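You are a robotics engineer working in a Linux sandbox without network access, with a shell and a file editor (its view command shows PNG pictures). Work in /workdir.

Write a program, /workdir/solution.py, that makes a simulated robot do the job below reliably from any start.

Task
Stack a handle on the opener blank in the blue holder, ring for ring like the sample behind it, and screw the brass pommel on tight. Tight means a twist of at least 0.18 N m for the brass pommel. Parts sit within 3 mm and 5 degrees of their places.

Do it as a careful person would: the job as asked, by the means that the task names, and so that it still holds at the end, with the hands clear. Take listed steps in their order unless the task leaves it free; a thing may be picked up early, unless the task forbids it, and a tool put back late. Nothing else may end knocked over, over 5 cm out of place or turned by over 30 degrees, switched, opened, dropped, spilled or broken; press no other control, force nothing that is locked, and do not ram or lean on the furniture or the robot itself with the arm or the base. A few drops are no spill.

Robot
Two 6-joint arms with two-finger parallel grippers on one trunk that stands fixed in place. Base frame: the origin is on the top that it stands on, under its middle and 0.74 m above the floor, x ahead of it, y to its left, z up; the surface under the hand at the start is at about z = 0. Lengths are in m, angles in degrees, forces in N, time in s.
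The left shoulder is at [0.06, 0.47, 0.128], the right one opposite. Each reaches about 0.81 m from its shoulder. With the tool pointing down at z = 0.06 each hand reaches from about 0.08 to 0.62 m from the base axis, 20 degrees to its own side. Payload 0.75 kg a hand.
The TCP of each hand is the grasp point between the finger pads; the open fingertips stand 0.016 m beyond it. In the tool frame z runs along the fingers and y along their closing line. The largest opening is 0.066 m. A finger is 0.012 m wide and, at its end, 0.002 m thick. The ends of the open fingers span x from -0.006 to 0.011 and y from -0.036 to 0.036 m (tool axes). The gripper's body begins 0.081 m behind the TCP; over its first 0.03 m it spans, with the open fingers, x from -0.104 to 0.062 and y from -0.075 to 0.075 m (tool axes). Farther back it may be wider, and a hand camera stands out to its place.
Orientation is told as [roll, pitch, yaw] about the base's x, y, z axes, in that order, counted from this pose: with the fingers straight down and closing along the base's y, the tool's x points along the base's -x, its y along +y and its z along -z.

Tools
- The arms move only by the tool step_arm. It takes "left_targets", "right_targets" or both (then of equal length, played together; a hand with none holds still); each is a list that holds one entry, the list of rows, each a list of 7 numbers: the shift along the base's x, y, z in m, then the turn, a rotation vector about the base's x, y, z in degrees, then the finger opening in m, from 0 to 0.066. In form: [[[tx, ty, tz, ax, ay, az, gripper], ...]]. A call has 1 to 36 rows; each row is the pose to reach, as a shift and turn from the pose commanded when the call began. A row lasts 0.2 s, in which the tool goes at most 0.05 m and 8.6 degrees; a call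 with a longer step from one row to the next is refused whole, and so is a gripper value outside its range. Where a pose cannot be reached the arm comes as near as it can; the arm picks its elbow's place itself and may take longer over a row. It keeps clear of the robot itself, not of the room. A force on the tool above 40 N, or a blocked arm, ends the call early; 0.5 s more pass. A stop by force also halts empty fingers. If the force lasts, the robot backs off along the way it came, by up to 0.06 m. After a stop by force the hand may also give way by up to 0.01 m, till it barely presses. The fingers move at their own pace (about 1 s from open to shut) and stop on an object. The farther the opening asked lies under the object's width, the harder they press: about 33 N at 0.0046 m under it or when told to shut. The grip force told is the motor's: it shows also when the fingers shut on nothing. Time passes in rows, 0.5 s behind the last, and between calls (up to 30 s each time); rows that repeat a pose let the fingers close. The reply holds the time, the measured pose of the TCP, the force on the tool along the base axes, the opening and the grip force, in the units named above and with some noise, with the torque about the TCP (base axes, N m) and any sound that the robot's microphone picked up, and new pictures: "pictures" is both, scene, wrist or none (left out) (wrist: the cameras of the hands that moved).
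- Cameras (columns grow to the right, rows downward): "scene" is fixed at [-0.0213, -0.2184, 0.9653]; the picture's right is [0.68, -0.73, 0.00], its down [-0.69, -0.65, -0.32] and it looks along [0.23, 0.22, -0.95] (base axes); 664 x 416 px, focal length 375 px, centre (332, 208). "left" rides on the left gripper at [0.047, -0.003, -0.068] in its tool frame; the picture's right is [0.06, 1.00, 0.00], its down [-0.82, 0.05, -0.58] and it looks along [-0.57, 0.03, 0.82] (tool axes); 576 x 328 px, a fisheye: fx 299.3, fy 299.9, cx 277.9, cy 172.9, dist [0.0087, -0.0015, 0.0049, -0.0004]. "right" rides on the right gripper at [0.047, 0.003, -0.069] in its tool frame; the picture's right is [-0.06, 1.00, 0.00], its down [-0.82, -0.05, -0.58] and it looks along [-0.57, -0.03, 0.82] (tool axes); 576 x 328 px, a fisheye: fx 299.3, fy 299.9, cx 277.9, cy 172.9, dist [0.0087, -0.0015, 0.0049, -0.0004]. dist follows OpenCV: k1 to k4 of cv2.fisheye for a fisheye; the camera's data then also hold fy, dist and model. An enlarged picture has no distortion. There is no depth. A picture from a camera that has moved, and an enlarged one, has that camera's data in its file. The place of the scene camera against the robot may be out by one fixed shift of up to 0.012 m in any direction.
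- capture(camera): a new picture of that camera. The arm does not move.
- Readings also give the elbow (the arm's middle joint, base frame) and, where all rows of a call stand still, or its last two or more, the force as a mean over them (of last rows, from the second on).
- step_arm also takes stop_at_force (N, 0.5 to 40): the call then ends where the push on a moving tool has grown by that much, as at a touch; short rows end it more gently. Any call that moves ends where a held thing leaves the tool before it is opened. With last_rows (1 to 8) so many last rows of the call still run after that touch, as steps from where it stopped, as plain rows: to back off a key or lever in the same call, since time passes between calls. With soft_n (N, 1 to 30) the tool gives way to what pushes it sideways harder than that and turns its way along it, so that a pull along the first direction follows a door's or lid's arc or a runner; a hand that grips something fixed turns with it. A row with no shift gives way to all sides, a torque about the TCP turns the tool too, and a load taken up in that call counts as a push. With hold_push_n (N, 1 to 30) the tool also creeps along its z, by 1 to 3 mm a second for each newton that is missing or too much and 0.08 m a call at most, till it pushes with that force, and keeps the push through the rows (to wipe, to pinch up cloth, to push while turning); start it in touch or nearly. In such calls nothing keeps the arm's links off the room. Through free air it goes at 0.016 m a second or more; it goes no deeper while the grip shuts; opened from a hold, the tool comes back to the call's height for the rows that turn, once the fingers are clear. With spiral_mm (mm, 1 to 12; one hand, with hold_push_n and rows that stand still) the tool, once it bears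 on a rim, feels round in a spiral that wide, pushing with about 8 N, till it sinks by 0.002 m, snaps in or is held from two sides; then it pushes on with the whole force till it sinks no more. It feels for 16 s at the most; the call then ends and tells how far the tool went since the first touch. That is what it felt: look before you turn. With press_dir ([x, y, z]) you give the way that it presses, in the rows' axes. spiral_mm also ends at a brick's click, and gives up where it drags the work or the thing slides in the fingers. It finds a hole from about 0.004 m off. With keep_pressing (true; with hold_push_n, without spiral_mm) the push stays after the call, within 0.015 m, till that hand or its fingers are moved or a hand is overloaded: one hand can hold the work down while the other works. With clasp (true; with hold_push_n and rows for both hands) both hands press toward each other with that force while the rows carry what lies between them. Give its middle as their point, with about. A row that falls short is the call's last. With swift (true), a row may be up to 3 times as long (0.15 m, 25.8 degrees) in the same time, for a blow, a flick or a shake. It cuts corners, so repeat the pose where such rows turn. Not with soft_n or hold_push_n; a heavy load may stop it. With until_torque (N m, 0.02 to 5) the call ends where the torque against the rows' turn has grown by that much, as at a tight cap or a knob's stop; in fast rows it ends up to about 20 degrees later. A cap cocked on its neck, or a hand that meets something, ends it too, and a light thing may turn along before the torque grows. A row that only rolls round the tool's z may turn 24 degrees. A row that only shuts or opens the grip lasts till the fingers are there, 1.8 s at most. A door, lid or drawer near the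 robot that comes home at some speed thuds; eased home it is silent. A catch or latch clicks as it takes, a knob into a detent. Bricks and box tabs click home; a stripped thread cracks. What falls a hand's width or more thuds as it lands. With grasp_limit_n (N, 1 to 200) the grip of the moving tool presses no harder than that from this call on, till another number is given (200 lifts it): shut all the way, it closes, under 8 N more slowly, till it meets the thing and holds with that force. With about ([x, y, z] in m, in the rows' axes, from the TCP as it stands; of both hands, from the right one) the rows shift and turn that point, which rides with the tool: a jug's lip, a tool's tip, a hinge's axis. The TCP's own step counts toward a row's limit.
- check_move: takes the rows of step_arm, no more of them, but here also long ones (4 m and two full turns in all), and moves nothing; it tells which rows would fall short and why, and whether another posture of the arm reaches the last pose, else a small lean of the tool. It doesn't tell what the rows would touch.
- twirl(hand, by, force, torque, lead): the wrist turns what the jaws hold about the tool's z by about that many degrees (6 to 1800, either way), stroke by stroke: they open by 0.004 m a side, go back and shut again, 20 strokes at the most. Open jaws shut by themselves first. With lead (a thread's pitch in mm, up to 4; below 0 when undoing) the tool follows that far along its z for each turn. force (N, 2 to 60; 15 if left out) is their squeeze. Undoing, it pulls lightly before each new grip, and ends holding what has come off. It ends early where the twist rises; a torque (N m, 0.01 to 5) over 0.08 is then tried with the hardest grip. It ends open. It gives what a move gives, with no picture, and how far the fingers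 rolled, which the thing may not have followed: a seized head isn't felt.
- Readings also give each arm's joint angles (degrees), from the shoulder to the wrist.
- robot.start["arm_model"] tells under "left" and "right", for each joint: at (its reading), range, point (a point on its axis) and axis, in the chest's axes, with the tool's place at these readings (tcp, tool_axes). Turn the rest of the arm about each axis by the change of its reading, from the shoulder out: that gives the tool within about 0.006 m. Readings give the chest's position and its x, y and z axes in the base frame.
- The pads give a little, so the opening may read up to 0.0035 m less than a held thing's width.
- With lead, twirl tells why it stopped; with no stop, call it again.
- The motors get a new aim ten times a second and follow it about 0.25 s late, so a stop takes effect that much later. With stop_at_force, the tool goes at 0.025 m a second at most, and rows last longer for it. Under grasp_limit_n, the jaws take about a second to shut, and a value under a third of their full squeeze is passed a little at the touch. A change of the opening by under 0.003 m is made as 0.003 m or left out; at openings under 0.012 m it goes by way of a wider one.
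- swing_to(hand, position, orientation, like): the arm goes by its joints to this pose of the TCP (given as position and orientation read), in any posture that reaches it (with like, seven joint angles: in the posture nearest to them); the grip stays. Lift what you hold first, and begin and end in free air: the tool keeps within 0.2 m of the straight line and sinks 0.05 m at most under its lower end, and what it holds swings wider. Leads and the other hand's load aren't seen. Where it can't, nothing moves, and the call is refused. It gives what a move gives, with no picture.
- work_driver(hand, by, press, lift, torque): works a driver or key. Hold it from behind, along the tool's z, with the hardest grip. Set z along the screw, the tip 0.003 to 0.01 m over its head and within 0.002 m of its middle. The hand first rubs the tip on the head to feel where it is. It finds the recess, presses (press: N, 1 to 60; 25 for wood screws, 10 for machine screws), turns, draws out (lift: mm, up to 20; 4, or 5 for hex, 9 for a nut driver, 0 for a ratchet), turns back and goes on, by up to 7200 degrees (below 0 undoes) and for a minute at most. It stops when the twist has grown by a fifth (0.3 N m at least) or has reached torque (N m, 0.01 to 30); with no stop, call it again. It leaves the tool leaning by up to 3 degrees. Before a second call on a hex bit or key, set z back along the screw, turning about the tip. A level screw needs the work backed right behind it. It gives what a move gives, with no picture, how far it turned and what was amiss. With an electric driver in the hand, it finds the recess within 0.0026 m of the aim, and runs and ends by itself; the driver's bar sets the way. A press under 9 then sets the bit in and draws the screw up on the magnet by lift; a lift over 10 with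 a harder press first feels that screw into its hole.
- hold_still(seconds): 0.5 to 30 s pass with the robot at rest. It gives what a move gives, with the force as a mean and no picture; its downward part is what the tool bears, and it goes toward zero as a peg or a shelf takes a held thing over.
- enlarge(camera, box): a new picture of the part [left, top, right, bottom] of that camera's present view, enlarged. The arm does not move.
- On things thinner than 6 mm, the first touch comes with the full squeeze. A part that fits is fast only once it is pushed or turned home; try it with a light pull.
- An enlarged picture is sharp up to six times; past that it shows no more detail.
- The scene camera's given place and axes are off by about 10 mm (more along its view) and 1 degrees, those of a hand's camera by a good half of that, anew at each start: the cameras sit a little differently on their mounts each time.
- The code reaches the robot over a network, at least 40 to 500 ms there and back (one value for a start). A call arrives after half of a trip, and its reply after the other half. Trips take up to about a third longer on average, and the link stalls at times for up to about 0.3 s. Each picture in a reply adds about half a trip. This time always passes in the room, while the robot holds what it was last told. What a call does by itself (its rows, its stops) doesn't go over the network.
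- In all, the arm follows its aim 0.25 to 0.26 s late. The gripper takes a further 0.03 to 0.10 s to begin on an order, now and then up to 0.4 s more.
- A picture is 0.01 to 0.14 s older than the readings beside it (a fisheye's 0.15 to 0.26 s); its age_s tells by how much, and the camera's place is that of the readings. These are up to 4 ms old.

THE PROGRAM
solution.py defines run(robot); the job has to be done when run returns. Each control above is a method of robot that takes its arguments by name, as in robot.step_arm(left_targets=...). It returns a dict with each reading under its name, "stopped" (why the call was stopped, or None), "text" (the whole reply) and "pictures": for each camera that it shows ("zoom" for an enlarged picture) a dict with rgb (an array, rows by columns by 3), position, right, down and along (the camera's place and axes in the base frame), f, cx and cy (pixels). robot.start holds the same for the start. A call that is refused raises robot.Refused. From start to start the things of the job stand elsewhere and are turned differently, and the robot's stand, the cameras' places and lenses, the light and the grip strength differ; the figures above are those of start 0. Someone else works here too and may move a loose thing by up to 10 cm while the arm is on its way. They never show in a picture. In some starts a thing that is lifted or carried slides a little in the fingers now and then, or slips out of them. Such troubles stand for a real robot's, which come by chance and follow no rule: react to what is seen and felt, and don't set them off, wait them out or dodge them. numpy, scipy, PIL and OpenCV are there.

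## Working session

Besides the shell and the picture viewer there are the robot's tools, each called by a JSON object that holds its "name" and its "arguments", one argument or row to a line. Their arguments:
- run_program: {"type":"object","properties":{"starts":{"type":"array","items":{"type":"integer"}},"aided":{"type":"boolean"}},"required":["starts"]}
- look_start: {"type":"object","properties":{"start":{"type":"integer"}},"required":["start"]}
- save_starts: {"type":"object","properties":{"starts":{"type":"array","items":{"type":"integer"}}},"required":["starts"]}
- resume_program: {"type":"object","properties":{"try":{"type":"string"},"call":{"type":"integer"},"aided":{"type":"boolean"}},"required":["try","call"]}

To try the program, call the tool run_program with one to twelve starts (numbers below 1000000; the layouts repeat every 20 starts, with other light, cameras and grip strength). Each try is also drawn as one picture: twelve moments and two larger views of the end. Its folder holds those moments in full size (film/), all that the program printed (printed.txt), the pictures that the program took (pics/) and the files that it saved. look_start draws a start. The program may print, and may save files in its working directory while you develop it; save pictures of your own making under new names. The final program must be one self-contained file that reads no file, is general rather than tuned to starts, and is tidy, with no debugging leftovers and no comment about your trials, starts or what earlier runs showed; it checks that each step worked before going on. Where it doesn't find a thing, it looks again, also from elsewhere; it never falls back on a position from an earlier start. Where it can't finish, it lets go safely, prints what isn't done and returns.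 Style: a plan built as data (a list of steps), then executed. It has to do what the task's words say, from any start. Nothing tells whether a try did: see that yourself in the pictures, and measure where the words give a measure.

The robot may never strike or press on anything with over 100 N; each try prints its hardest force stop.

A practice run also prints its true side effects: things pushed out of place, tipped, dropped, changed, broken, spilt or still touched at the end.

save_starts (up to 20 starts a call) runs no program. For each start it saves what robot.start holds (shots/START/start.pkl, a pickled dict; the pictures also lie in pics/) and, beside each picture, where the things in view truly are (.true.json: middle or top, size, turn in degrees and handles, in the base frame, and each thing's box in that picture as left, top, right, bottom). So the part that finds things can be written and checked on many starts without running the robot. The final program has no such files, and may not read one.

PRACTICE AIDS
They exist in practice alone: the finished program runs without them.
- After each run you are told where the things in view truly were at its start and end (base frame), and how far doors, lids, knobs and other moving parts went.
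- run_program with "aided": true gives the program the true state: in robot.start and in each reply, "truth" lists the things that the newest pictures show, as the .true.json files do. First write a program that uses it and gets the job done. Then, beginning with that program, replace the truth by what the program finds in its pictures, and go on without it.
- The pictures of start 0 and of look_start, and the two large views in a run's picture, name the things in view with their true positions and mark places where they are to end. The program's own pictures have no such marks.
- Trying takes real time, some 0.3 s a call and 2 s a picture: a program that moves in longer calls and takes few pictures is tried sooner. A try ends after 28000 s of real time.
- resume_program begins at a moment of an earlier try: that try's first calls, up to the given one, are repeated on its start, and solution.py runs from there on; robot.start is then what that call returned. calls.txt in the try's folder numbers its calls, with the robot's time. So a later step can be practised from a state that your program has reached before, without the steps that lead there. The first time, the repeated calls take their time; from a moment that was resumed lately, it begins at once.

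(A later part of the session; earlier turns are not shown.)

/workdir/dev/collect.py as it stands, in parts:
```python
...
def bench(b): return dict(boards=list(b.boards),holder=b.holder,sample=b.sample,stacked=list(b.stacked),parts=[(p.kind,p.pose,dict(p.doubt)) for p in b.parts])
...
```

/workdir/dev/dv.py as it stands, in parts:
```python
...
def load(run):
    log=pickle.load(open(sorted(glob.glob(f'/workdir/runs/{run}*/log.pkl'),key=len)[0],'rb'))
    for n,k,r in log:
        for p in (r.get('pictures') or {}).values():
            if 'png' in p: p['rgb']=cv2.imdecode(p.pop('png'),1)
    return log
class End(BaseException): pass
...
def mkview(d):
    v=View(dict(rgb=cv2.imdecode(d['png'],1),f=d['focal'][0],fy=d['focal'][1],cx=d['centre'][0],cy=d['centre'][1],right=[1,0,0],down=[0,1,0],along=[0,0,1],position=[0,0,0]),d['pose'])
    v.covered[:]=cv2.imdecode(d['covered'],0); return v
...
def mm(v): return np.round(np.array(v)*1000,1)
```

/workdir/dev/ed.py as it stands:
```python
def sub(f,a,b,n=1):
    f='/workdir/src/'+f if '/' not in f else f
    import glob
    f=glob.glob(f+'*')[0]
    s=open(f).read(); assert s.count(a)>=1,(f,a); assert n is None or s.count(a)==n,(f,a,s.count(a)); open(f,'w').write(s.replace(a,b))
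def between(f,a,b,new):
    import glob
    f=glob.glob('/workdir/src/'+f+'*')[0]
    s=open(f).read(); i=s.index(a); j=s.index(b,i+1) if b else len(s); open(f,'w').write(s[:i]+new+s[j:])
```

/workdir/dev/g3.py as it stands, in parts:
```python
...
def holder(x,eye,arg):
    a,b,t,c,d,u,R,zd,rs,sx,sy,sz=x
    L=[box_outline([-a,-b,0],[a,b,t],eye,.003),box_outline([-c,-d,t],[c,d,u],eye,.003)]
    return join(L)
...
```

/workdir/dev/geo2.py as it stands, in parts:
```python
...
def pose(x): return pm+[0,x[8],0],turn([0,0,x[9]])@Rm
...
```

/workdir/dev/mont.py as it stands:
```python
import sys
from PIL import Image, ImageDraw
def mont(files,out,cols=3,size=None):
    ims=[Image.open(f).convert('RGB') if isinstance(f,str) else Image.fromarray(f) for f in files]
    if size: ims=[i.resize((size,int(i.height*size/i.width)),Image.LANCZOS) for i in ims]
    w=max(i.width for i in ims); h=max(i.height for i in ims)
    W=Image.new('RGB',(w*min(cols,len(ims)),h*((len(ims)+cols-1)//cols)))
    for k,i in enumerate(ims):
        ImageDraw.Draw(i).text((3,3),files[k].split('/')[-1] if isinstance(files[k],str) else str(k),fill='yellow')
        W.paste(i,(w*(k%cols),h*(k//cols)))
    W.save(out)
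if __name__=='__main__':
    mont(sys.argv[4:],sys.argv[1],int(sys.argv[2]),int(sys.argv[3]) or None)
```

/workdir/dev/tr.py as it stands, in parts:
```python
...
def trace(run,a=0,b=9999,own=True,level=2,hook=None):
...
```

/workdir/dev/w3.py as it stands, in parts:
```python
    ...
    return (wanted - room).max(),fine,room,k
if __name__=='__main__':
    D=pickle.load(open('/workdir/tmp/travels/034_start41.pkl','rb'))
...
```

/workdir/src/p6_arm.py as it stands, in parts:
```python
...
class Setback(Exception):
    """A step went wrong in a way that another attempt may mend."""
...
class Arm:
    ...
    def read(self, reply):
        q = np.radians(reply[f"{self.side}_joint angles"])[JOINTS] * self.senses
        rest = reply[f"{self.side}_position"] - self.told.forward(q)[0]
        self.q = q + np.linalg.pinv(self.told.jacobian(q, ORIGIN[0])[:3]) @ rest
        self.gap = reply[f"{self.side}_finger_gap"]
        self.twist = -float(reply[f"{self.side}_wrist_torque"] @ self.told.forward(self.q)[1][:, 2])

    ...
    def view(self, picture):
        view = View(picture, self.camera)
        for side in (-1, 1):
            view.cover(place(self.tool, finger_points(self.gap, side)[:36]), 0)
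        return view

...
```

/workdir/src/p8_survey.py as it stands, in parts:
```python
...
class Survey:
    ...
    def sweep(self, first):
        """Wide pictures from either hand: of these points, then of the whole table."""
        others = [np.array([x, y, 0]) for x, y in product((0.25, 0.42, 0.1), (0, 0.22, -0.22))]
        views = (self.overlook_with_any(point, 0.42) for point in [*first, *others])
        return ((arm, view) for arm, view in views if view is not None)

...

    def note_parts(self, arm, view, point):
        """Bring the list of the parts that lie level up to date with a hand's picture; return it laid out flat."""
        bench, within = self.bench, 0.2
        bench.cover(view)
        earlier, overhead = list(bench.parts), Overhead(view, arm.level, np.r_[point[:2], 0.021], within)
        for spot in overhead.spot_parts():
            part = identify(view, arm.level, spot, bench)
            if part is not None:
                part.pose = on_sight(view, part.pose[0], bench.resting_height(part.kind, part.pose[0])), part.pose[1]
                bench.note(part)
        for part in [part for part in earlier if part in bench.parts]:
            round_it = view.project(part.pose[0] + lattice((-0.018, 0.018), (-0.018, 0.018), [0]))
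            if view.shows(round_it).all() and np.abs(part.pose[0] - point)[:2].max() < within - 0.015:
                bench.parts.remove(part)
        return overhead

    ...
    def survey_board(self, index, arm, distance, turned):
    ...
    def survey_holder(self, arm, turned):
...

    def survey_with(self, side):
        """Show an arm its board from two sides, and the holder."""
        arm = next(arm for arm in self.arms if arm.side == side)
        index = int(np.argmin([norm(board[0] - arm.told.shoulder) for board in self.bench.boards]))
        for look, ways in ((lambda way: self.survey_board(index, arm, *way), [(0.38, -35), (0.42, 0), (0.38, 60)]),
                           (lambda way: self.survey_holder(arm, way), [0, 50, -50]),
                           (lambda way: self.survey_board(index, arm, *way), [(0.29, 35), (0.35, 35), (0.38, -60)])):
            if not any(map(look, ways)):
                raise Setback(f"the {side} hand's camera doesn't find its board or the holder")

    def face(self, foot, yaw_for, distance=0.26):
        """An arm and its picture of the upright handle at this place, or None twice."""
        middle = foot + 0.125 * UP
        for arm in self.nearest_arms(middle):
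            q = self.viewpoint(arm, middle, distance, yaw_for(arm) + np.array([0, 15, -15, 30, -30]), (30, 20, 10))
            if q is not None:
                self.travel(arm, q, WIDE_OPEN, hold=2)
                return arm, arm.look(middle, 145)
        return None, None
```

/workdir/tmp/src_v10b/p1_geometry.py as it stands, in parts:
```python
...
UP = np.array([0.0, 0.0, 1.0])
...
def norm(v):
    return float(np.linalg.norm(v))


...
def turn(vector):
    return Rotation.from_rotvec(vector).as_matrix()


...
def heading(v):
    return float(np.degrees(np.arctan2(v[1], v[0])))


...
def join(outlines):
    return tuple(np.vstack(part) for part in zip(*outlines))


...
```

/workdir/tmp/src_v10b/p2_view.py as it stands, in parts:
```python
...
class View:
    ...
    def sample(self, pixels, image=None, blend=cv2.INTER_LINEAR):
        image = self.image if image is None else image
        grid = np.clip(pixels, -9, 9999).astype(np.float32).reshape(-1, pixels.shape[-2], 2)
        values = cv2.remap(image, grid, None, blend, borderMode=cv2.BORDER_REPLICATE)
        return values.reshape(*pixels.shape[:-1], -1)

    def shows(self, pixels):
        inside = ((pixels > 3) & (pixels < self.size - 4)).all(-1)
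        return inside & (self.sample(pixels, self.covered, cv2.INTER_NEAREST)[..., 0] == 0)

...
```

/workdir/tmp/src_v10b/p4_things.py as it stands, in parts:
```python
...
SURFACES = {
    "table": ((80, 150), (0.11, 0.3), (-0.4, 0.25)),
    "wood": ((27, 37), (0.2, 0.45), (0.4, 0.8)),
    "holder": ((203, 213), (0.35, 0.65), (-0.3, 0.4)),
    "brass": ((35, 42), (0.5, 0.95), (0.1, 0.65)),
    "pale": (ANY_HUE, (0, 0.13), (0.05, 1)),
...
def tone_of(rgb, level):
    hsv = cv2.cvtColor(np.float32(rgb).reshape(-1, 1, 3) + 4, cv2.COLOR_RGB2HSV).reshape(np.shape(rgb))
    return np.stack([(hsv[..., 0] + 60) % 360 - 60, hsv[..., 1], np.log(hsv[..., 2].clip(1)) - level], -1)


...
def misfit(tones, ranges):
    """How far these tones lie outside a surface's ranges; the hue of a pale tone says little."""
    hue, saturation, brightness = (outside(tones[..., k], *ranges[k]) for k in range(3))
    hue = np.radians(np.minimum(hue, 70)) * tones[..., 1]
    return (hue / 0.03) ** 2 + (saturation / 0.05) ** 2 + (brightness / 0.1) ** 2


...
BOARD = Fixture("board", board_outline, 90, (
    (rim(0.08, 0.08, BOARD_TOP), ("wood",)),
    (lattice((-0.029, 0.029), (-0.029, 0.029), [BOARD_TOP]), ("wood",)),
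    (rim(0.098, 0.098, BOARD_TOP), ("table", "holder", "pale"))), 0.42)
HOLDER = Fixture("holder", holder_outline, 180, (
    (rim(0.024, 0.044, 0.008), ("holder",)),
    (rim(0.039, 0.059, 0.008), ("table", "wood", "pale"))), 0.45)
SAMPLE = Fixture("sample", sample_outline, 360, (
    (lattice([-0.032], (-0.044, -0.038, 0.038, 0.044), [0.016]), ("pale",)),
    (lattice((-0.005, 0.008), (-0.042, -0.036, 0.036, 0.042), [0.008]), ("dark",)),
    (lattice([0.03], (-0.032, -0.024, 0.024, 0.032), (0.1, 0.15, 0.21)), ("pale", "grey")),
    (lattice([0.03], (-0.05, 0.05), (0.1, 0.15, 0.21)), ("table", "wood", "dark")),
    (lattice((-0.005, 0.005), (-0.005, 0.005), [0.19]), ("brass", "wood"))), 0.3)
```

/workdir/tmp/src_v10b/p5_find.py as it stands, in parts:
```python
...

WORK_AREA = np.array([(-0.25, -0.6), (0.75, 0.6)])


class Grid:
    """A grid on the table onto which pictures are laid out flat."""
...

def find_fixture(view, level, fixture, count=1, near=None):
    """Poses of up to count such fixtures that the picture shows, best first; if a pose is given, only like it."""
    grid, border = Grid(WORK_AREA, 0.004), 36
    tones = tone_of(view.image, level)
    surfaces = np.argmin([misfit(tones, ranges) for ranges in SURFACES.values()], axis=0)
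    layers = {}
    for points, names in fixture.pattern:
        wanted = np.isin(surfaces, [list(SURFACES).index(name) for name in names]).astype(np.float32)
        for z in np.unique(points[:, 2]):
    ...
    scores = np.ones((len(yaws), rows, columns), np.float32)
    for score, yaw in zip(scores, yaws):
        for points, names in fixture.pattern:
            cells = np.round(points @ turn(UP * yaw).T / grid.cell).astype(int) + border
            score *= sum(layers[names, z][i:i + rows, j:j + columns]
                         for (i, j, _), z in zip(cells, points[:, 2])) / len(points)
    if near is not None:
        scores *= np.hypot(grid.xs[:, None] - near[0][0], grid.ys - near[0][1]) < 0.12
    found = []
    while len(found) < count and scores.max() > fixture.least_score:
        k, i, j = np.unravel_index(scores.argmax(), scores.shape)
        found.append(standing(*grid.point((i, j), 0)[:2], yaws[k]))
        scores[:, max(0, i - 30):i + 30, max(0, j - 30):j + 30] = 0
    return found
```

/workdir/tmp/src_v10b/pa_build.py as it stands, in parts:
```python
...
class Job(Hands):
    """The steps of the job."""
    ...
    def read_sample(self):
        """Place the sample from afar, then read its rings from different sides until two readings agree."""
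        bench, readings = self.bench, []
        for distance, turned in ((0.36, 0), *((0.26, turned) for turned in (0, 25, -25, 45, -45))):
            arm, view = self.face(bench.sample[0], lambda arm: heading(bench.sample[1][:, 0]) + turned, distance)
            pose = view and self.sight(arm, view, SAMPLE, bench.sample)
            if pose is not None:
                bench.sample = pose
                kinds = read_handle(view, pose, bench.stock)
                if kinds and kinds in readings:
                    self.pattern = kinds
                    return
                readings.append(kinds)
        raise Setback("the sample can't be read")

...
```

```bash
cd /workdir/dev; export OMP_NUM_THREADS=1; cat > d21.py <<'E'
from dv import *
D=pickle.load(open('/workdir/tmp/cols.pkl','rb'))
def green(im):
    c=np.float32(im).reshape(-1,3); t=tone_of(c,0); return c[(np.abs(t[...,0]-130)<50)&(t[...,1]>.08)]
def ratio(c): m=np.median(c,axis=0)+4; return np.log(m/m[1])
def est(im,mode):
    c=green(im)
    if mode=='med': return ratio(c)
    s=(c[:,0]+c[:,2]+8)/(c[:,1]+4); 
    if mode=='deep': return ratio(c[(s<np.percentile(s,40))])
    if mode=='bright': 
        c=c[c[:,1]>np.median(c[:,1])*.8]; s=(c[:,0]+c[:,2]+8)/(c[:,1]+4); return ratio(c[(s<np.percentile(s,50))])
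for mode,a,b in [('med',0,0),('med',1,0),('med',1,.5),('med',1,1),('deep',1,0),('deep',1,.5),('deep',1,1),('bright',1,1),('bright',.8,.8),('wide',1,.5),('wide',1,1)]:
    E={(run,cam):(est(R['start'],mode) if mode!='wide' else est(np.vstack([w.reshape(-1,3) for w in R['wide'][:2]]),'med')) for run in D for cam,R in D[run].items() if cam!='scene' and R['wide']}
    ref=np.median(list(E.values()),axis=0); rows={}
    for (run,cam),e in E.items():
        d=ref-e; t=(d[0]-d[2])/2; g=(d[0]+d[2])/2; gain=np.exp([a*t+b*g,0,-a*t+b*g])
        for kind,c,level in D[run][cam]['faces']+D[run][cam]['wood']: rows.setdefault(kind,[]).append(tone_of((c*gain).clip(0,255),level))
    print(mode,a,b,np.exp(ref).round(3),' | '.join('%s h%.1f s%.3f b%.3f'%(k[:5],*np.std(rows[k],axis=0)) for k in('wood','maple sleeve','leather washer','white spacer','copper ring')))
E
python d21.py
```

```text
med 0 0 [0.855 1.    0.806] wood h11.3 s0.067 b0.137 | maple h2.0 s0.089 b0.111 | leath h1.8 s0.094 b0.176 | white h30.7 s0.034 b0.106 | coppe h3.2 s0.236 b0.205
med 1 0 [0.855 1.    0.806] wood h9.4 s0.051 b0.143 | maple h2.0 s0.087 b0.105 | leath h1.9 s0.084 b0.171 | white h50.1 s0.039 b0.101 | coppe h5.1 s0.244 b0.198
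med 1 0.5 [0.855 1.    0.806] wood h9.2 s0.051 b0.144 | maple h2.0 s0.087 b0.106 | leath h1.6 s0.084 b0.172 | white h61.1 s0.039 b0.102 | coppe h6.1 s0.243 b0.201
med 1 1 [0.855 1.    0.806] wood h9.4 s0.051 b0.147 | maple h3.9 s0.087 b0.110 | leath h1.8 s0.084 b0.174 | white h70.0 s0.038 b0.104 | coppe h7.3 s0.242 b0.205
deep 1 0 [0.831 1.    0.785] wood h9.5 s0.051 b0.143 | maple h2.1 s0.086 b0.106 | leath h1.9 s0.084 b0.171 | white h58.4 s0.038 b0.102 | coppe h5.7 s0.244 b0.198
deep 1 0.5 [0.831 1.    0.785] wood h9.4 s0.051 b0.144 | maple h1.9 s0.086 b0.107 | leath h1.6 s0.085 b0.171 | white h62.7 s0.038 b0.104 | coppe h6.0 s0.244 b0.201
deep 1 1 [0.831 1.    0.785] wood h9.5 s0.051 b0.146 | maple h3.7 s0.086 b0.110 | leath h1.6 s0.085 b0.172 | white h68.5 s0.038 b0.106 | coppe h6.6 s0.244 b0.203
bright 1 1 [0.84  1.    0.792] wood h9.4 s0.050 b0.148 | maple h3.8 s0.086 b0.110 | leath h1.7 s0.084 b0.173 | white h80.0 s0.038 b0.105 | coppe h7.4 s0.243 b0.204
bright 0.8 0.8 [0.84  1.    0.792] wood h9.5 s0.048 b0.144 | maple h3.0 s0.084 b0.109 | leath h1.6 s0.085 b0.173 | white h53.8 s0.033 b0.104 | coppe h5.5 s0.242 b0.203
wide 1 0.5 [0.851 1.    0.818] wood h9.5 s0.052 b0.144 | maple h1.7 s0.087 b0.107 | leath h1.6 s0.084 b0.172 | white h67.3 s0.036 b0.105 | coppe h6.7 s0.242 b0.200
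wide 1 1 [0.851 1.    0.818] wood h9.6 s0.052 b0.147 | maple h2.7 s0.087 b0.109 | leath h1.5 s0.084 b0.172 | white h77.2 s0.034 b0.108 | coppe h7.8 s0.240 b0.201
```

```bash
cd /workdir/dev; export OMP_NUM_THREADS=1; cat > c2.py <<'E'
"""store the inputs of find_fixture and sight"""
from tr import *
import os
os.makedirs('/workdir/tmp/fix',exist_ok=True)
def slim(v): return dict(png=cv2.imencode('.png',v.image.astype(np.uint8))[1],focal=v.focal,centre=v.centre,pose=v.pose,covered=cv2.imencode('.png',v.covered)[1])
for run in sys.argv[1:]:
    D=[]
    def hook(M,P):
        f=M.find_fixture
        def ff(view,level,fixture,count=1,near=None):
            r=f(view,level,fixture,count,near); D.append(dict(run=run,i=M.R.i,view=slim(view),level=level,fixture=fixture.name,count=count,near=near,out=r)); return r
        M.find_fixture=ff
        def stop(J,*a): raise End('x')
        M.Job.stack=stop
    with contextlib.redirect_stdout(io.StringIO()): M,L=trace(run,9999,60,level=0,hook=hook)
    pickle.dump(dict(cases=D,boards=M.job.bench.boards,holder=M.job.bench.holder,sample=M.job.bench.sample),open(f'/workdir/tmp/fix/{run}.pkl','wb')); print(run,len(D),end='; ',flush=True)
E
time python c2.py $(ls ../runs | grep -E '^0(26|28|29|30|31|32|34)')
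```

```text
Traceback (most recent call last):
  File "/workdir/dev/c2.py", line 15, in <module>
    with contextlib.redirect_stdout(io.StringIO()): M,L=trace(run,9999,60,level=0,hook=hook)
                                                        ~~~~~^^^^^^^^^^^^^^^^^^^^^^^^^^^^^^^
  File "/workdir/dev/tr.py", line 34, in trace
    try: M.run(R)
         ~~~~~^^^
  File "/workdir/runs/026_start20/solution.py", line 1991, in run
    undone = execute(job, looking_plan(job))
  File "/workdir/runs/026_start20/solution.py", line 1979, in execute
    step.action(*step.arguments)
    ~~~~~~~~~~~^^^^^^^^^^^^^^^^^
  File "/workdir/runs/026_start20/solution.py", line 1296, in find_fixtures
    if search(self.scene(), self.scene_level):
       ~~~~~~^^^^^^^^^^^^^^^^^^^^^^^^^^^^^^^^
  File "/workdir/runs/026_start20/solution.py", line 1286, in search
    for pose in find_fixture(view, level, BOARD, 2):
                ~~~~~~~~~~~~^^^^^^^^^^^^^^^^^^^^^^^
  File "/workdir/dev/c2.py", line 11, in ff
    r=f(view,level,fixture,count,near); D.append(dict(run=run,i=M.R.i,view=slim(view),level=level,fixture=fixture.name,count=count,near=near,out=r)); return r
TypeError: find_fixture() takes from 3 to 4 positional arguments but 5 were given

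real	0m1.009s
user	0m0.897s
sys	0m0.097s
```

```bash
cd /workdir/dev; export OMP_NUM_THREADS=1; python - <<'E'
s=open('c2.py').read()
s=s.replace("""        def ff(view,level,fixture,count=1,near=None):
            r=f(view,level,fixture,count,near); D""","""        def ff(view,level,fixture,count=1,**k):
            near=k.get('near'); r=f(view,level,fixture,count,**k); D""")
open('c2.py','w').write(s)
E
time python c2.py $(ls ../runs | grep -E '^0(26|28|29|30|31|32|34)')
```

```text
026_start20 11; 026_start24 11; 026_start27 11; 026_start34 11; 028_start22 12; 028_start25 11; 028_start26 11; 028_start28 12; 029_start29 13; 029_start30 47; 029_start31 21; 029_start32 11; 030_start33 12; 030_start35 16; 030_start50 11; 030_start51 19; 031_start36 11; 031_start53 11; 031_start55 11; 031_start70 11; 032_start37 11; 032_start38 11; 032_start39 11; 032_start49 11; 032_start52 11; 034_start40 22; 034_start41 12; 034_start42 11; 034_start43 15; 034_start44 11; 034_start45 11; 034_start46 12; 034_start47 13; 034_start48 13; 034_start54 11; 034_start58 11; 034_start71 23; 
real	3m51.148s
user	3m47.718s
sys	0m2.626s
```

```bash
cd /workdir/dev; export OMP_NUM_THREADS=1; cat > d22.py <<'E'
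from dv import *
import os
grid, border = Grid(WORK_AREA, 0.004), 36
def scores_of(view,image,level,fixture,near,S=SURFACES,tie=None):
    tones = tone_of(image, level)
    mis=np.array([misfit(tones, ranges) for ranges in S.values()]); surfaces=mis.argmin(0)
    layers = {}
    for points, names in fixture.pattern:
        idx=[list(S).index(name) for name in names]
        wanted = np.isin(surfaces, idx).astype(np.float32)
        for z in np.unique(points[:, 2]):
            pixels = grid.pixels(view, z)
            layer = view.sample(pixels, wanted)[..., 0] * view.shows(pixels)
            layers[names, z] = np.pad(cv2.GaussianBlur(layer, (0, 0), 0.8), border)
    yaws = np.radians(np.arange(0, fixture.symmetry_deg, 6 if fixture.symmetry_deg < 360 else 10))
    if near is not None: yaws = np.radians(heading(near[1][:, 0]) + np.arange(-12, 13, 6))
    rows, columns = len(grid.xs), len(grid.ys)
    scores = np.ones((len(yaws), rows, columns), np.float32)
    for score, yaw in zip(scores, yaws):
        for points, names in fixture.pattern:
            cells = np.round(points @ turn(UP * yaw).T / grid.cell).astype(int) + border
            score *= sum(layers[names, z][i:i + rows, j:j + columns] for (i, j, _), z in zip(cells, points[:, 2])) / len(points)
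    return scores.max(0)
FX=dict(board=BOARD,holder=HOLDER,sample=SAMPLE)
def balanced(v,im,p=1):
    c=im[::3,::3]; t=tone_of(c,0); g=(np.abs(t[...,0]-130)<50)&(t[...,1]>.08); m=np.median(c[g],axis=0)+4
    gains=np.array([.85,1,.81])/(m/m[1]); return (im*gains**p).clip(0,255).astype(np.float32)
if __name__=='__main__':
  rows=[]
  for f in sorted(glob.glob('/workdir/tmp/fix/*.pkl')):
    D=pickle.load(open(f,'rb')); seen=set()
    for d in D['cases'][:12]:
        fx=FX[d['fixture']]; v=mkview(d['view']); scene=v.size[0]==664
        T=[b[0] for b in D['boards']] if fx is BOARD else [D[d['fixture']][0]]
        if d['near'] is not None: T=[min(T,key=lambda t:norm(t-d['near'][0]))]
        dist=[np.hypot(grid.xs[:,None]-t[0],grid.ys-t[1]) for t in T]; res=[]
        for im in (v.image,balanced(v,v.image)):
            s=scores_of(v,im,d['level'],fx,d['near'])
            false=s[(np.min(dist,0)>.06)&((np.min(dist,0)<.12)|(d['near'] is None))].max()
            res+=[min(s[x<.06].max() for x in dist),false]
        rows.append((d['run'],d['i'],d['fixture'],scene,*res))
  pickle.dump(rows,open('/workdir/tmp/fx.pkl','wb'))
  for name in FX:
    for scene in (True,False):
        R=[r for r in rows if r[2]==name and r[3]==scene]; A=np.array([r[4:] for r in R])
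        print(name,'scene' if scene else 'hand',len(R),'raw true',np.percentile(A[:,0],[0,5,25,50]).round(2),'false',A[:,1].max().round(2),'bal true',np.percentile(A[:,2],[0,5,25,50]).round(2),'false',A[:,3].max().round(2))
        for r in R:
            if min(r[4],r[6])<FX[name].least_score+.12 or max(r[5],r[7])>FX[name].least_score-.05: print('   ',r[0],r[1],np.round(r[4:],2))
E
time python d22.py
```

```text
Traceback (most recent call last):
  File "/workdir/dev/d22.py", line 34, in <module>
    T=[b[0] for b in D['boards']] if fx is BOARD else [D[d['fixture']][0]]
                                                       ~~~~~~~~~~~~~~~^^^
TypeError: 'NoneType' object is not subscriptable

real	0m13.049s
user	0m12.624s
sys	0m0.642s
```

```bash
cd /workdir/dev; export OMP_NUM_THREADS=1; sed -i "s/    D=pickle.load(open(f,'rb')); seen=set()/    D=pickle.load(open(f,'rb')); seen=set()\n    if D['sample'] is None or D['holder'] is None: print('skip',f); continue/" d22.py; time python d22.py
```

```text
skip /workdir/tmp/fix/029_start30.pkl
board scene 36 raw true [0.11 0.33 0.63 0.87] false 0.69 bal true [0.11 0.35 0.74 0.88] false 0.68
    026_start20 5 [0.84 0.5  0.84 0.5 ]
    026_start24 4 [0.54 0.36 0.71 0.44]
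    026_start27 4 [0.89 0.51 0.9  0.51]
    026_start34 4 [0.95 0.51 0.92 0.51]
    028_start22 4 [0.92 0.5  0.92 0.51]
    028_start25 4 [0.89 0.49 0.89 0.49]
    028_start26 4 [0.96 0.51 0.94 0.51]
    028_start28 4 [0.92 0.5  0.92 0.5 ]
    029_start29 5 [0.65 0.45 0.65 0.44]
    029_start31 5 [0.34 0.57 0.34 0.57]
    029_start32 4 [0.88 0.47 0.88 0.47]
    030_start33 4 [0.86 0.46 0.86 0.46]
    030_start35 3 [0.91 0.69 0.93 0.68]
    030_start50 4 [0.91 0.5  0.92 0.5 ]
    030_start51 5 [0.11 0.17 0.11 0.17]
    031_start36 5 [0.5  0.43 0.5  0.43]
    031_start53 4 [0.59 0.46 0.57 0.46]
    031_start55 4 [0.78 0.39 0.83 0.42]
    031_start70 5 [0.89 0.5  0.87 0.51]
    032_start37 4 [0.88 0.5  0.88 0.5 ]
    032_start38 4 [0.95 0.48 0.95 0.48]
    032_start39 4 [0.9  0.48 0.9  0.48]
    032_start49 5 [0.87 0.49 0.88 0.49]
    032_start52 4 [0.7  0.49 0.75 0.48]
    034_start40 5 [0.34 0.45 0.37 0.44]
    034_start41 4 [0.89 0.51 0.9  0.52]
    034_start42 4 [0.88 0.5  0.89 0.5 ]
    034_start43 5 [0.76 0.47 0.89 0.5 ]
    034_start44 4 [0.83 0.49 0.84 0.5 ]
    034_start45 4 [0.85 0.58 0.84 0.57]
    034_start46 3 [0.53 0.47 0.48 0.4 ]
    034_start47 4 [0.39 0.26 0.9  0.48]
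    034_start48 4 [0.87 0.39 0.88 0.39]
    034_start54 4 [0.91 0.47 0.92 0.48]
    034_start58 4 [0.91 0.47 0.92 0.47]
    034_start71 5 [0.29 0.33 0.35 0.46]
board hand 154 raw true [0.   0.   0.12 0.51] false 0.53 bal true [0.   0.   0.25 0.58] false 0.64
    026_start20 7 [0.01 0.32 0.01 0.32]
    026_start20 11 [0.   0.2  0.   0.21]
    026_start20 14 [0.3  0.46 0.3  0.47]
    026_start20 18 [0.06 0.25 0.06 0.23]
    026_start24 6 [0.42 0.29 0.44 0.29]
    026_start24 10 [0.   0.2  0.   0.21]
    026_start24 13 [0.   0.27 0.   0.27]
    026_start24 17 [0.11 0.23 0.11 0.24]
    026_start27 6 [0.31 0.43 0.3  0.43]
    026_start27 10 [0.08 0.32 0.08 0.34]
    026_start27 13 [0.   0.41 0.   0.43]
    026_start27 17 [0.36 0.34 0.36 0.34]
    026_start34 6 [0.59 0.45 0.49 0.4 ]
    026_start34 10 [0.   0.27 0.   0.28]
    026_start34 13 [0.   0.46 0.   0.46]
    026_start34 17 [0.3  0.23 0.31 0.23]
    028_start22 6 [0.09 0.27 0.13 0.39]
    028_start22 8 [0.33 0.52 0.37 0.64]
    028_start22 12 [0.08 0.21 0.1  0.22]
    028_start22 15 [0.   0.36 0.   0.36]
    028_start22 19 [0.26 0.27 0.26 0.27]
    028_start25 6 [0.44 0.5  0.45 0.49]
    028_start25 10 [0.   0.22 0.   0.23]
    028_start25 13 [0.   0.44 0.   0.44]
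    028_start25 17 [0.25 0.23 0.25 0.23]
    028_start26 6 [0.72 0.41 0.72 0.41]
    028_start26 10 [0.   0.22 0.   0.22]
    028_start26 13 [0.08 0.29 0.08 0.29]
    028_start26 17 [0.33 0.23 0.33 0.23]
    028_start28 6 [0.29 0.28 0.45 0.45]
    028_start28 10 [0.26 0.35 0.27 0.33]
    028_start28 13 [0.   0.49 0.   0.49]
    028_start28 17 [0.27 0.28 0.27 0.29]
    029_start29 7 [0.06 0.3  0.16 0.44]
    029_start29 11 [0.   0.37 0.   0.37]
    029_start29 14 [0.28 0.42 0.28 0.42]
    029_start29 18 [0.32 0.25 0.32 0.25]
    029_start31 7 [0.   0.39 0.   0.39]
    029_start31 9 [0.29 0.28 0.29 0.29]
    029_start31 11 [0.45 0.38 0.45 0.38]
    029_start31 14 [0.5 0.4 0.5 0.4]
    029_start32 6 [0.46 0.5  0.46 0.5 ]
    029_start32 10 [0.   0.2  0.   0.23]
    029_start32 13 [0.   0.47 0.   0.46]
    029_start32 17 [0.23 0.25 0.23 0.26]
    030_start33 6 [0.21 0.17 0.69 0.43]
    030_start33 8 [0.32 0.23 0.7  0.46]
    030_start33 12 [0.   0.24 0.   0.24]
    030_start33 15 [0.   0.44 0.   0.44]
    030_start33 19 [0.29 0.31 0.3  0.31]
    030_start35 5 [0.27 0.43 0.27 0.43]
    030_start35 9 [0.05 0.22 0.05 0.22]
    030_start35 12 [0.   0.46 0.   0.46]
    030_start35 16 [0.35 0.35 0.36 0.35]
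    030_start50 6 [0.26 0.49 0.25 0.48]
    030_start50 10 [0.05 0.22 0.05 0.22]
    030_start50 13 [0.   0.47 0.   0.41]
    030_start50 17 [0.05 0.26 0.05 0.25]
    030_start51 7 [0.3  0.39 0.3  0.38]
    030_start51 9 [0.47 0.45 0.46 0.45]
    030_start51 12 [0.33 0.44 0.33 0.44]
    030_start51 15 [0.11 0.4  0.1  0.39]
    030_start51 17 [0.67 0.46 0.67 0.47]
    031_start36 7 [0.59 0.31 0.8  0.4 ]
    031_start53 10 [0.51 0.2  0.51 0.21]
    031_start53 13 [0.84 0.44 0.87 0.46]
    031_start55 6 [0.79 0.39 0.61 0.34]
    031_start55 13 [0.88 0.46 0.89 0.46]
    031_start70 7 [0.75 0.43 0.76 0.44]
    031_start70 14 [0.83 0.43 0.87 0.43]
    032_start37 6 [0.88 0.46 0.87 0.46]
    032_start37 13 [0.88 0.41 0.88 0.41]
    032_start38 6 [0.97 0.41 0.96 0.4 ]
    032_start39 6 [0.86 0.51 0.87 0.51]
    032_start39 13 [0.7  0.53 0.71 0.53]
    032_start49 7 [0.87 0.4  0.87 0.4 ]
    032_start49 11 [0.54 0.25 0.6  0.29]
    032_start49 14 [0.71 0.45 0.71 0.45]
    032_start52 6 [0.83 0.5  0.33 0.24]
    032_start52 13 [0.84 0.46 0.83 0.46]
    034_start40 7 [0.   0.44 0.   0.46]
    034_start40 9 [0.22 0.2  0.2  0.28]
    034_start40 11 [0.02 0.48 0.02 0.46]
    034_start40 14 [0.47 0.39 0.48 0.38]
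    034_start40 17 [0.   0.39 0.   0.36]
    034_start41 6 [0.84 0.37 0.86 0.38]
    034_start41 10 [0.42 0.15 0.6  0.26]
    034_start41 13 [0.73 0.39 0.76 0.42]
    034_start42 6 [0.84 0.43 0.82 0.42]
    034_start42 13 [0.53 0.25 0.79 0.36]
    034_start43 7 [0.89 0.49 0.62 0.38]
    034_start43 14 [0.13 0.08 0.63 0.28]
    034_start43 16 [0.12 0.09 0.78 0.43]
    034_start43 18 [0.08 0.06 0.79 0.47]
    034_start43 20 [0.12 0.07 0.61 0.27]
    034_start43 22 [0.12 0.09 0.77 0.42]
    034_start43 24 [0.08 0.07 0.79 0.46]
    034_start45 6 [0.83 0.45 0.89 0.5 ]
    034_start46 5 [0.93 0.43 0.31 0.21]
    034_start46 18 [0.44 0.23 0.32 0.18]
    034_start47 6 [0.54 0.49 0.52 0.5 ]
    034_start47 8 [0.84 0.39 0.55 0.35]
    034_start47 12 [0.53 0.23 0.61 0.28]
    034_start48 6 [0.92 0.44 0.77 0.4 ]
    034_start48 13 [0.78 0.42 0.86 0.43]
    034_start54 6 [0.74 0.41 0.71 0.41]
    034_start54 10 [0.71 0.43 0.77 0.46]
    034_start54 13 [0.72 0.44 0.77 0.46]
    034_start58 6 [0.93 0.36 0.93 0.37]
    034_start71 7 [0.27 0.4  0.26 0.39]
    034_start71 9 [0.5  0.45 0.49 0.45]
    034_start71 12 [0.56 0.45 0.53 0.45]
    034_start71 15 [0.3  0.42 0.32 0.45]
    034_start71 17 [0.   0.38 0.   0.38]
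holder scene 36 raw true [0.36 0.62 0.73 0.76] false 0.51 bal true [0.38 0.62 0.75 0.77] false 0.5
    029_start31 5 [0.36 0.39 0.38 0.4 ]
    030_start35 3 [0.69 0.51 0.69 0.5 ]
    031_start53 4 [0.88 0.46 0.87 0.45]
    031_start70 5 [0.78 0.41 0.77 0.37]
    032_start37 4 [0.81 0.41 0.77 0.39]
    032_start49 5 [0.75 0.39 0.78 0.4 ]
    034_start40 5 [0.78 0.48 0.77 0.48]
    034_start41 4 [0.7  0.39 0.75 0.41]
    034_start45 4 [0.78 0.46 0.74 0.44]
    034_start71 5 [0.59 0.43 0.59 0.38]
holder hand 66 raw true [0.07 0.55 0.67 0.7 ] false 0.31 bal true [0.07 0.65 0.68 0.71] false 0.31
    029_start31 7 [0.07 0.16 0.07 0.16]
    032_start52 8 [0.55 0.21 0.75 0.2 ]
    034_start46 7 [0.34 0.15 0.65 0.21]
    034_start47 10 [0.53 0.17 0.65 0.2 ]
sample scene 36 raw true [0.   0.05 0.46 0.72] false 0.43 bal true [0.   0.1  0.46 0.75] false 0.43
    029_start31 5 [0.   0.15 0.   0.15]
    030_start51 5 [0.   0.09 0.   0.1 ]
    031_start36 5 [0.32 0.14 0.33 0.12]
    032_start52 4 [0.34 0.13 0.44 0.12]
    034_start40 5 [0.28 0.25 0.31 0.25]
    034_start43 5 [0.33 0.   0.36 0.01]
    034_start44 4 [0.34 0.04 0.35 0.01]
    034_start45 4 [0.56 0.43 0.56 0.43]
    034_start71 5 [0.07 0.16 0.14 0.4 ]
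sample hand 82 raw true [0.   0.01 0.47 0.82] false 0.2 bal true [0.   0.01 0.72 0.84] false 0.2
    029_start31 7 [0.02 0.03 0.02 0.03]
    029_start31 9 [0.01 0.03 0.01 0.03]
    029_start31 11 [0.   0.01 0.   0.01]
    030_start35 18 [0.35 0.11 0.36 0.11]
    030_start35 20 [0.02 0.02 0.03 0.02]
    030_start35 22 [0.03 0.03 0.03 0.03]
    030_start51 7 [0.03 0.03 0.02 0.03]
    030_start51 9 [0.   0.01 0.   0.01]
    030_start51 12 [0.02 0.02 0.02 0.02]
    030_start51 15 [0.31 0.06 0.31 0.06]
    034_start40 7 [0.02 0.03 0.02 0.03]
    034_start40 9 [0.16 0.04 0.16 0.04]
    034_start40 11 [0. 0. 0. 0.]
    034_start40 14 [0.25 0.03 0.25 0.02]
    034_start48 21 [0.22 0.01 0.92 0.05]
    034_start48 23 [0.19 0.02 0.8  0.03]
    034_start71 7 [0.03 0.03 0.02 0.02]
    034_start71 9 [0.   0.01 0.   0.01]
    034_start71 12 [0.27 0.06 0.27 0.06]
    034_start71 15 [0.27 0.04 0.27 0.04]
real	0m51.703s
user	0m50.360s
sys	0m2.442s
```

```bash
cd /workdir/dev; export OMP_NUM_THREADS=1; cat > e.py <<'E'
from ed import *
between('p5','def find_fixture(','    found = []','''def pattern_scores(view, tones, fixture, grid, yaws):
    """How well a fixture's surfaces agree with a picture's tones, for each heading and each place on a grid."""
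    surfaces = np.argmin([misfit(tones, ranges) for ranges in SURFACES.values()], axis=0)
    layers, border = {}, 36
    for points, names in fixture.pattern:
        wanted = np.isin(surfaces, [list(SURFACES).index(name) for name in names]).astype(np.float32)
        for z in np.unique(points[:, 2]):
            pixels = grid.pixels(view, z)
            layer = view.sample(pixels, wanted)[..., 0] * view.shows(pixels)
            layers[names, z] = np.pad(cv2.GaussianBlur(layer, (0, 0), 0.8), border)
    rows, columns = len(grid.xs), len(grid.ys)
    scores = np.ones((len(yaws), rows, columns), np.float32)
    for score, yaw in zip(scores, yaws):
        for points, names in fixture.pattern:
            cells = np.round(points @ turn(UP * yaw).T / grid.cell).astype(int) + border
            score *= sum(layers[names, z][i:i + rows, j:j + columns]
                         for (i, j, _), z in zip(cells, points[:, 2])) / len(points)
    return scores


def find_fixture(view, level, fixture, count=1, near=None):
    """Poses of up to count such fixtures that the picture shows, best first; if a pose is given, only like it."""
    grid, allowed, scores = Grid(WORK_AREA, 0.004), True, 0
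    yaws = np.radians(np.arange(0, fixture.symmetry_deg, 6 if fixture.symmetry_deg < 360 else 10))
    if near is not None:
        yaws = np.radians(heading(near[1][:, 0]) + np.arange(-42, 43, 6))
        allowed = np.hypot(grid.xs[:, None] - near[0][0], grid.ys - near[0][1]) < 0.12
    for tint in TINTS:
        tones = tone_of(view.image * tint, level)
        scores = np.maximum(scores, allowed * pattern_scores(view, tones, fixture, grid, yaws))
        if scores.max() > 0.62:
            break
''')
sub('p5','''WORK_AREA = np.array([(-0.25, -0.6), (0.75, 0.6)])
''','''WORK_AREA = np.array([(-0.25, -0.6), (0.75, 0.6)])
# Gains for red, green and blue, one of which should undo a camera's colour cast.
TINTS = ((1, 1, 1), (1.08, 1, 0.92), (0.92, 1, 1.08), (1.06, 1, 1.06), (0.94, 1, 0.94))
''')
E
python e.py; cat > d23.py <<'E'
from dv import *
import dv
FX=dict(board=BOARD,holder=HOLDER,sample=SAMPLE); rng=np.random.default_rng(0); T0=dv.TINTS
stat={}
for f in sorted(glob.glob('/workdir/tmp/fix/*.pkl')):
    D=pickle.load(open(f,'rb'))
    for d in D['cases']:
        fx=FX[d['fixture']]; v=mkview(d['view']); scene=v.size[0]==664
        if f[-15:-12]<'031' and not scene: continue
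        T=[b[0] for b in D['boards']] if fx is BOARD else [D[d['fixture']][0]] if D[d['fixture']] else []
        im=v.image
        for cast in (0,1):
            g=np.exp(rng.normal(0,.045,3))*rng.uniform(.95,1.05) if cast else np.ones(3)
            v.image=np.float32((im*g+cast*rng.uniform(0,10)).clip(0,255)); level=d['level']+np.log(g[1])
            for tints in (T0[:1],T0):
                dv.TINTS=tints; out=find_fixture(v,level,fx,d['count'],d['near'])
                good=sum(any(norm(o[0]-t)<.06 for t in T) for o in out); k=(d['fixture'],'scene' if scene else 'near' if d['near'] else 'sweep',cast,len(tints))
                s=stat.setdefault(k,[0,0,0]); s[0]+=1; s[1]+=good; s[2]+=len(out)-good
                if len(out)>good and T and len(tints)>1: print('false',d['run'],d['i'],k,[mm(o[0][:2]) for o in out],[mm(t[:2]) for t in T])
for k in sorted(stat): print(k,stat[k])
E
time python d23.py
```

```text
false 029_start31 5 ('board', 'scene', 1, 5) [array([426., 172.])] [array([396.5, 112.1]), array([ 362.5, -242.5])]
false 034_start71 5 ('sample', 'scene', 0, 5) [array([ 586., -232.])] [array([ 514.5, -175.7])]
false 034_start71 5 ('sample', 'scene', 1, 5) [array([ 582., -228.])] [array([ 514.5, -175.7])]
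('board', 'near', 0, 1) [91, 82, 0]
('board', 'near', 0, 5) [91, 91, 0]
('board', 'near', 1, 1) [91, 71, 0]
('board', 'near', 1, 5) [91, 88, 0]
('board', 'scene', 0, 1) [39, 71, 0]
('board', 'scene', 0, 5) [39, 73, 0]
('board', 'scene', 1, 1) [39, 65, 1]
('board', 'scene', 1, 5) [39, 70, 1]
('board', 'sweep', 0, 1) [12, 14, 0]
('board', 'sweep', 0, 5) [12, 15, 0]
('board', 'sweep', 1, 1) [12, 10, 0]
('board', 'sweep', 1, 5) [12, 14, 0]
('holder', 'near', 0, 1) [42, 41, 0]
('holder', 'near', 0, 5) [42, 42, 0]
('holder', 'near', 1, 1) [42, 39, 0]
('holder', 'near', 1, 5) [42, 41, 0]
('holder', 'scene', 0, 1) [37, 36, 0]
('holder', 'scene', 0, 5) [37, 36, 0]
('holder', 'scene', 1, 1) [37, 36, 0]
('holder', 'scene', 1, 5) [37, 36, 0]
('sample', 'near', 0, 1) [45, 43, 0]
('sample', 'near', 0, 5) [45, 45, 0]
('sample', 'near', 1, 1) [45, 38, 0]
('sample', 'near', 1, 5) [45, 45, 0]
('sample', 'scene', 0, 1) [39, 32, 3]
('sample', 'scene', 0, 5) [39, 33, 4]
('sample', 'scene', 1, 1) [39, 28, 3]
('sample', 'scene', 1, 5) [39, 32, 4]
('sample', 'sweep', 0, 1) [11, 2, 0]
('sample', 'sweep', 0, 5) [11, 2, 0]
('sample', 'sweep', 1, 1) [11, 1, 0]
('sample', 'sweep', 1, 5) [11, 1, 0]
real	1m58.126s
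user	1m52.867s
sys	0m7.351s
```

```bash
cd /workdir/dev; export OMP_NUM_THREADS=1; cat > e.py <<'E'
from ed import *
sub('p8','''    def note_parts(self, arm, view, point):''','''    def find_anew(self, fixture, supposed):
        """The pose of a fixture that isn't seen where it is supposed to be, if the hands find it elsewhere."""
        taken = [board[0] for board in self.bench.boards if fixture is BOARD and board is not supposed]
        poses = (pose for arm, view in self.sweep([supposed[0]]) for pose in find_fixture(view, arm.level, fixture, 2))
        return next((pose for pose in poses if all(norm(pose[0] - other) > 0.15 for other in taken)), supposed)

    def note_parts(self, arm, view, point):''')
between('p8','    def survey_with(self, side):','    def face(self','''    def survey_with(self, side):
        """Show an arm its board from two sides, and the holder."""
        bench, arm = self.bench, next(arm for arm in self.arms if arm.side == side)
        index = int(np.argmin([norm(board[0] - arm.told.shoulder) for board in bench.boards]))
        if not any(self.survey_board(index, arm, *way) for way in ((0.38, -35), (0.42, 0), (0.38, 60))):
            bench.boards[index] = self.find_anew(BOARD, bench.boards[index])
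            raise Setback(f"the {side} hand's camera doesn't find its board")
        if not any(self.survey_holder(arm, turned) for turned in (0, 50, -50)):
            bench.holder = self.find_anew(HOLDER, bench.holder)
            raise Setback(f"the {side} hand's camera doesn't find the holder")
        if not any(self.survey_board(index, arm, *way) for way in ((0.29, 35), (0.35, 35), (0.38, -60), (0.33, 0))):
            raise Setback(f"the {side} hand's camera doesn't find its board from a second side")

''')
sub('pa','''        raise Setback("the sample can't be read")''','''        if not readings:
            bench.sample = self.find_anew(SAMPLE, bench.sample)
        raise Setback("the sample can't be read")''')
E
python e.py; cat ../tmp/c.txt; python tr.py 034_start42 0 9999 1 | grep -n -B12 -A6 '!!' | cut -c1-200 | head -60
```

```text
034_start58 104
034_start42 106
034_start44 109
034_start45 102
034_start46 104
034_start47 111
034_start48 103
034_start54 121
034_start71 107
034_start40 104
034_start41 97
034_start43 2
1-[21 t38] PICK l brass ferrule [ 97.3 190.1  22.5] cost 0.00 tilt 20 mid [4. 0. 8.] tilts [20, 26, 32, 38, 45, 54, 63]
2-[24 t45] inspect l brass ferrule [ 97.3 190.1  22.5] tilt 0 drift [-1.8  1.7  2.4]
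3-[26 t49] inspect l brass ferrule [ 97.3 190.1  22.5] tilt 0 drift [-2.8  0.4  3.4]
4-[27 t51] settle True [ 0.3  0.7 -0.9]
5-[32 t58] load [3.6 0.1 6.4] [-0.34  0.02 -0.94] was [ 4.1 -0.   6.8] [-0.34  0.   -0.94]
6-[32 t58] tip [182.5   1.8 197.2]
7-[33 t61] settle True [ 0.3 -0.3  1.4]
8-[36 t63] load [3.6 0.1 6.4] [-0.35  0.02 -0.94] was [3.6 0.1 6.4] [-0.34  0.02 -0.94]
9:[37 t65] !! stack ring 1 (brass ferrule): the brass ferrule caught on the rod's end
10-[39 t67] load [3.5 0.1 6.4] [-0.35  0.01 -0.94] was [3.6 0.1 6.4] [-0.35  0.02 -0.94]
11-[39 t67] tip [182.9   3.1 197.8]
12-[41 t70] settle True [ 0.3 -0.7  0. ]
13-[43 t72] load [3.5 0.1 6.4] [-0.35  0.01 -0.94] was [3.5 0.1 6.4] [-0.35  0.01 -0.94]
14-[47 t77] PICK l black spacer [155.3 197.7  19.5] cost 0.00 tilt 20 mid [ 4.  0. 12.] tilts [20, 26, 32, 38, 45, 54, 63]
15-[49 t79] inspect l black spacer [155.3 197.7  19.5] tilt 0 drift [-2.4 -4.8  3. ]
--
120-[296 t434] inspect r brass pommel [ 164.9 -257.1   18. ] tilt 0 drift [ 2.8  6.1 -0.1]
121-[298 t437] inspect r brass pommel [ 164.9 -257.1   18. ] tilt 0 drift [2.8 6.1 0.6]
122-[299 t439] settle True [-0.7  1.2  0.7]
123-[304 t447] load [ 2.5 -0.4  8.4] [ 0. -0. -1.] was [ 1.9 -0.   9.4] [-0. -0. -1.]
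124-[304 t447] tip [193.9   0.4 192.9]
125-[305 t450] settle True [-0.4  0.5  0.5]
126-[307 t452] load [ 2.7 -0.4  8.1] [-0. -0. -1.] was [ 2.5 -0.4  8.4] [ 0. -0. -1.]
127-[311 t464] settle True [ 0.2 -0.8  1. ]
128-[317 t480] settle True [ 0.6 -0.5  1.2]
129-[323 t496] settle True [-1.   0.6  0.9]
130-[330 t513] settle True [-0.   1.4 -0.9]
131-[338 t528] settle True [ 0.9  0.8 -0.4]
132:[357 t551] !! The handle is stacked and its pommel is tight; the wrist read 0.30 N m.
```

```bash
cd /workdir/dev; export OMP_NUM_THREADS=1; python tr.py 034_start71 0 9999 1 | grep -B9 -A7 '!!' | cut -c1-200 | head -90
```

```text
[151 t232] load [4.5 0.2 7.9] [-0.34  0.01 -0.94] was [4.5 0.2 7.9] [-0.34  0.01 -0.94]
[155 t237] PICK r copper ring [ 371.  -183.8   19.5] cost 0.00 tilt 20 mid [ 4. -0. 12.] tilts [20, 26, 32, 38, 45, 54, 63]
[157 t240] inspect r copper ring [ 371.  -183.8   19.5] tilt 0 drift [2.8 2.  0.7]
[159 t242] inspect r copper ring [ 371.  -183.8   19.5] tilt 0 drift [2.7 2.5 0.6]
[161 t245] settle True [ 0.3  0.1 -1.1]
[166 t253] load [ 4.8  0.2 12.4] [-0.35  0.01 -0.94] was [ 4.7 -0.  12.5] [-0.34  0.   -0.94]
[166 t253] tip [306.3 -48.  193.1]
[168 t255] settle True [ 0.3  0.3 -0.3]
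[170 t257] load [ 4.8  0.2 12.4] [-0.35  0.01 -0.94] was [ 4.8  0.2 12.4] [-0.35  0.01 -0.94]
[174 t262] !! stack ring 7 (copper ring): the copper ring doesn't show on the stack
[178 t267] PICK r maple sleeve [257.2 -94.   10. ] cost 1.08 tilt 20 mid [ 4.  0. 11.] tilts [20, 26, 32, 38, 45, 54, 63]
[180 t274] inspect r maple sleeve [257.2 -94.   10. ] tilt 0 drift [-0.   7.1  1.7]
[182 t278] inspect r maple sleeve [257.2 -94.   10. ] tilt 0 drift [0.1 6.2 1.7]
[183 t280] settle True [0.4 1.2 0.7]
[188 t288] load [ 3.7  0.2 11.5] [-0.44 -0.   -0.9 ] was [ 4.2  0.  11.1] [-0.44  0.   -0.9 ]
[188 t288] tip [303.8 -47.7 193.4]
[190 t291] settle True [ 0.4 -0.1  0.9]
--
[305 t448] load [ 5.   0.7 11. ] [-0.44  0.   -0.9 ] was [ 5.   0.7 11.2] [-0.44  0.   -0.9 ]
[309 t452] PICK r brass pommel [ 366.  -241.2   26. ] cost 0.48 tilt 0 mid [1.5 0.  9. ] tilts [0]
[312 t459] inspect r brass pommel [ 366.  -241.2   26. ] tilt 0 drift [0.6 2.6 0.9]
[314 t462] inspect r brass pommel [ 366.  -241.2   26. ] tilt 0 drift [0.5 3.2 0.6]
[315 t464] settle True [-0.   0.2  0.8]
[320 t473] load [0.8 0.1 6.9] [ 0. -0. -1.] was [ 0.2 -0.   7.3] [ 0.  0. -1.]
[320 t473] tip [304.8 -47.5 195.8]
[323 t477] settle True [ 0.6 -0.2  2.3]
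[326 t479] load [0.8 0.1 6.8] [ 0. -0. -1.] was [0.8 0.1 6.9] [ 0. -0. -1.]
[327 t481] !! start the pommel on the rod: the brass pommel caught on the rod's end
[329 t483] load [0.7 0.1 7. ] [ 0. -0. -1.] was [0.8 0.1 6.8] [ 0. -0. -1.]
[329 t483] tip [304.  -47.7 196.1]
[330 t485] settle True [ 0.2 -0.2  0.6]
[332 t486] load [0.8 0.1 6.9] [-0. -0. -1.] was [0.7 0.1 7. ] [ 0. -0. -1.]
[336 t499] settle True [-0.3  0.1 -1.1]
[341 t513] settle True [ 0.6 -0.2 -0.3]
[347 t528] settle True [-0.3 -0.9 -1.2]
[353 t542] settle True [-0.9 -0.3 -0.6]
[359 t554] settle True [ 0.5 -0.6 -0.1]
[375 t575] !! The handle is stacked and its pommel is tight; the wrist read 0.28 N m.
```

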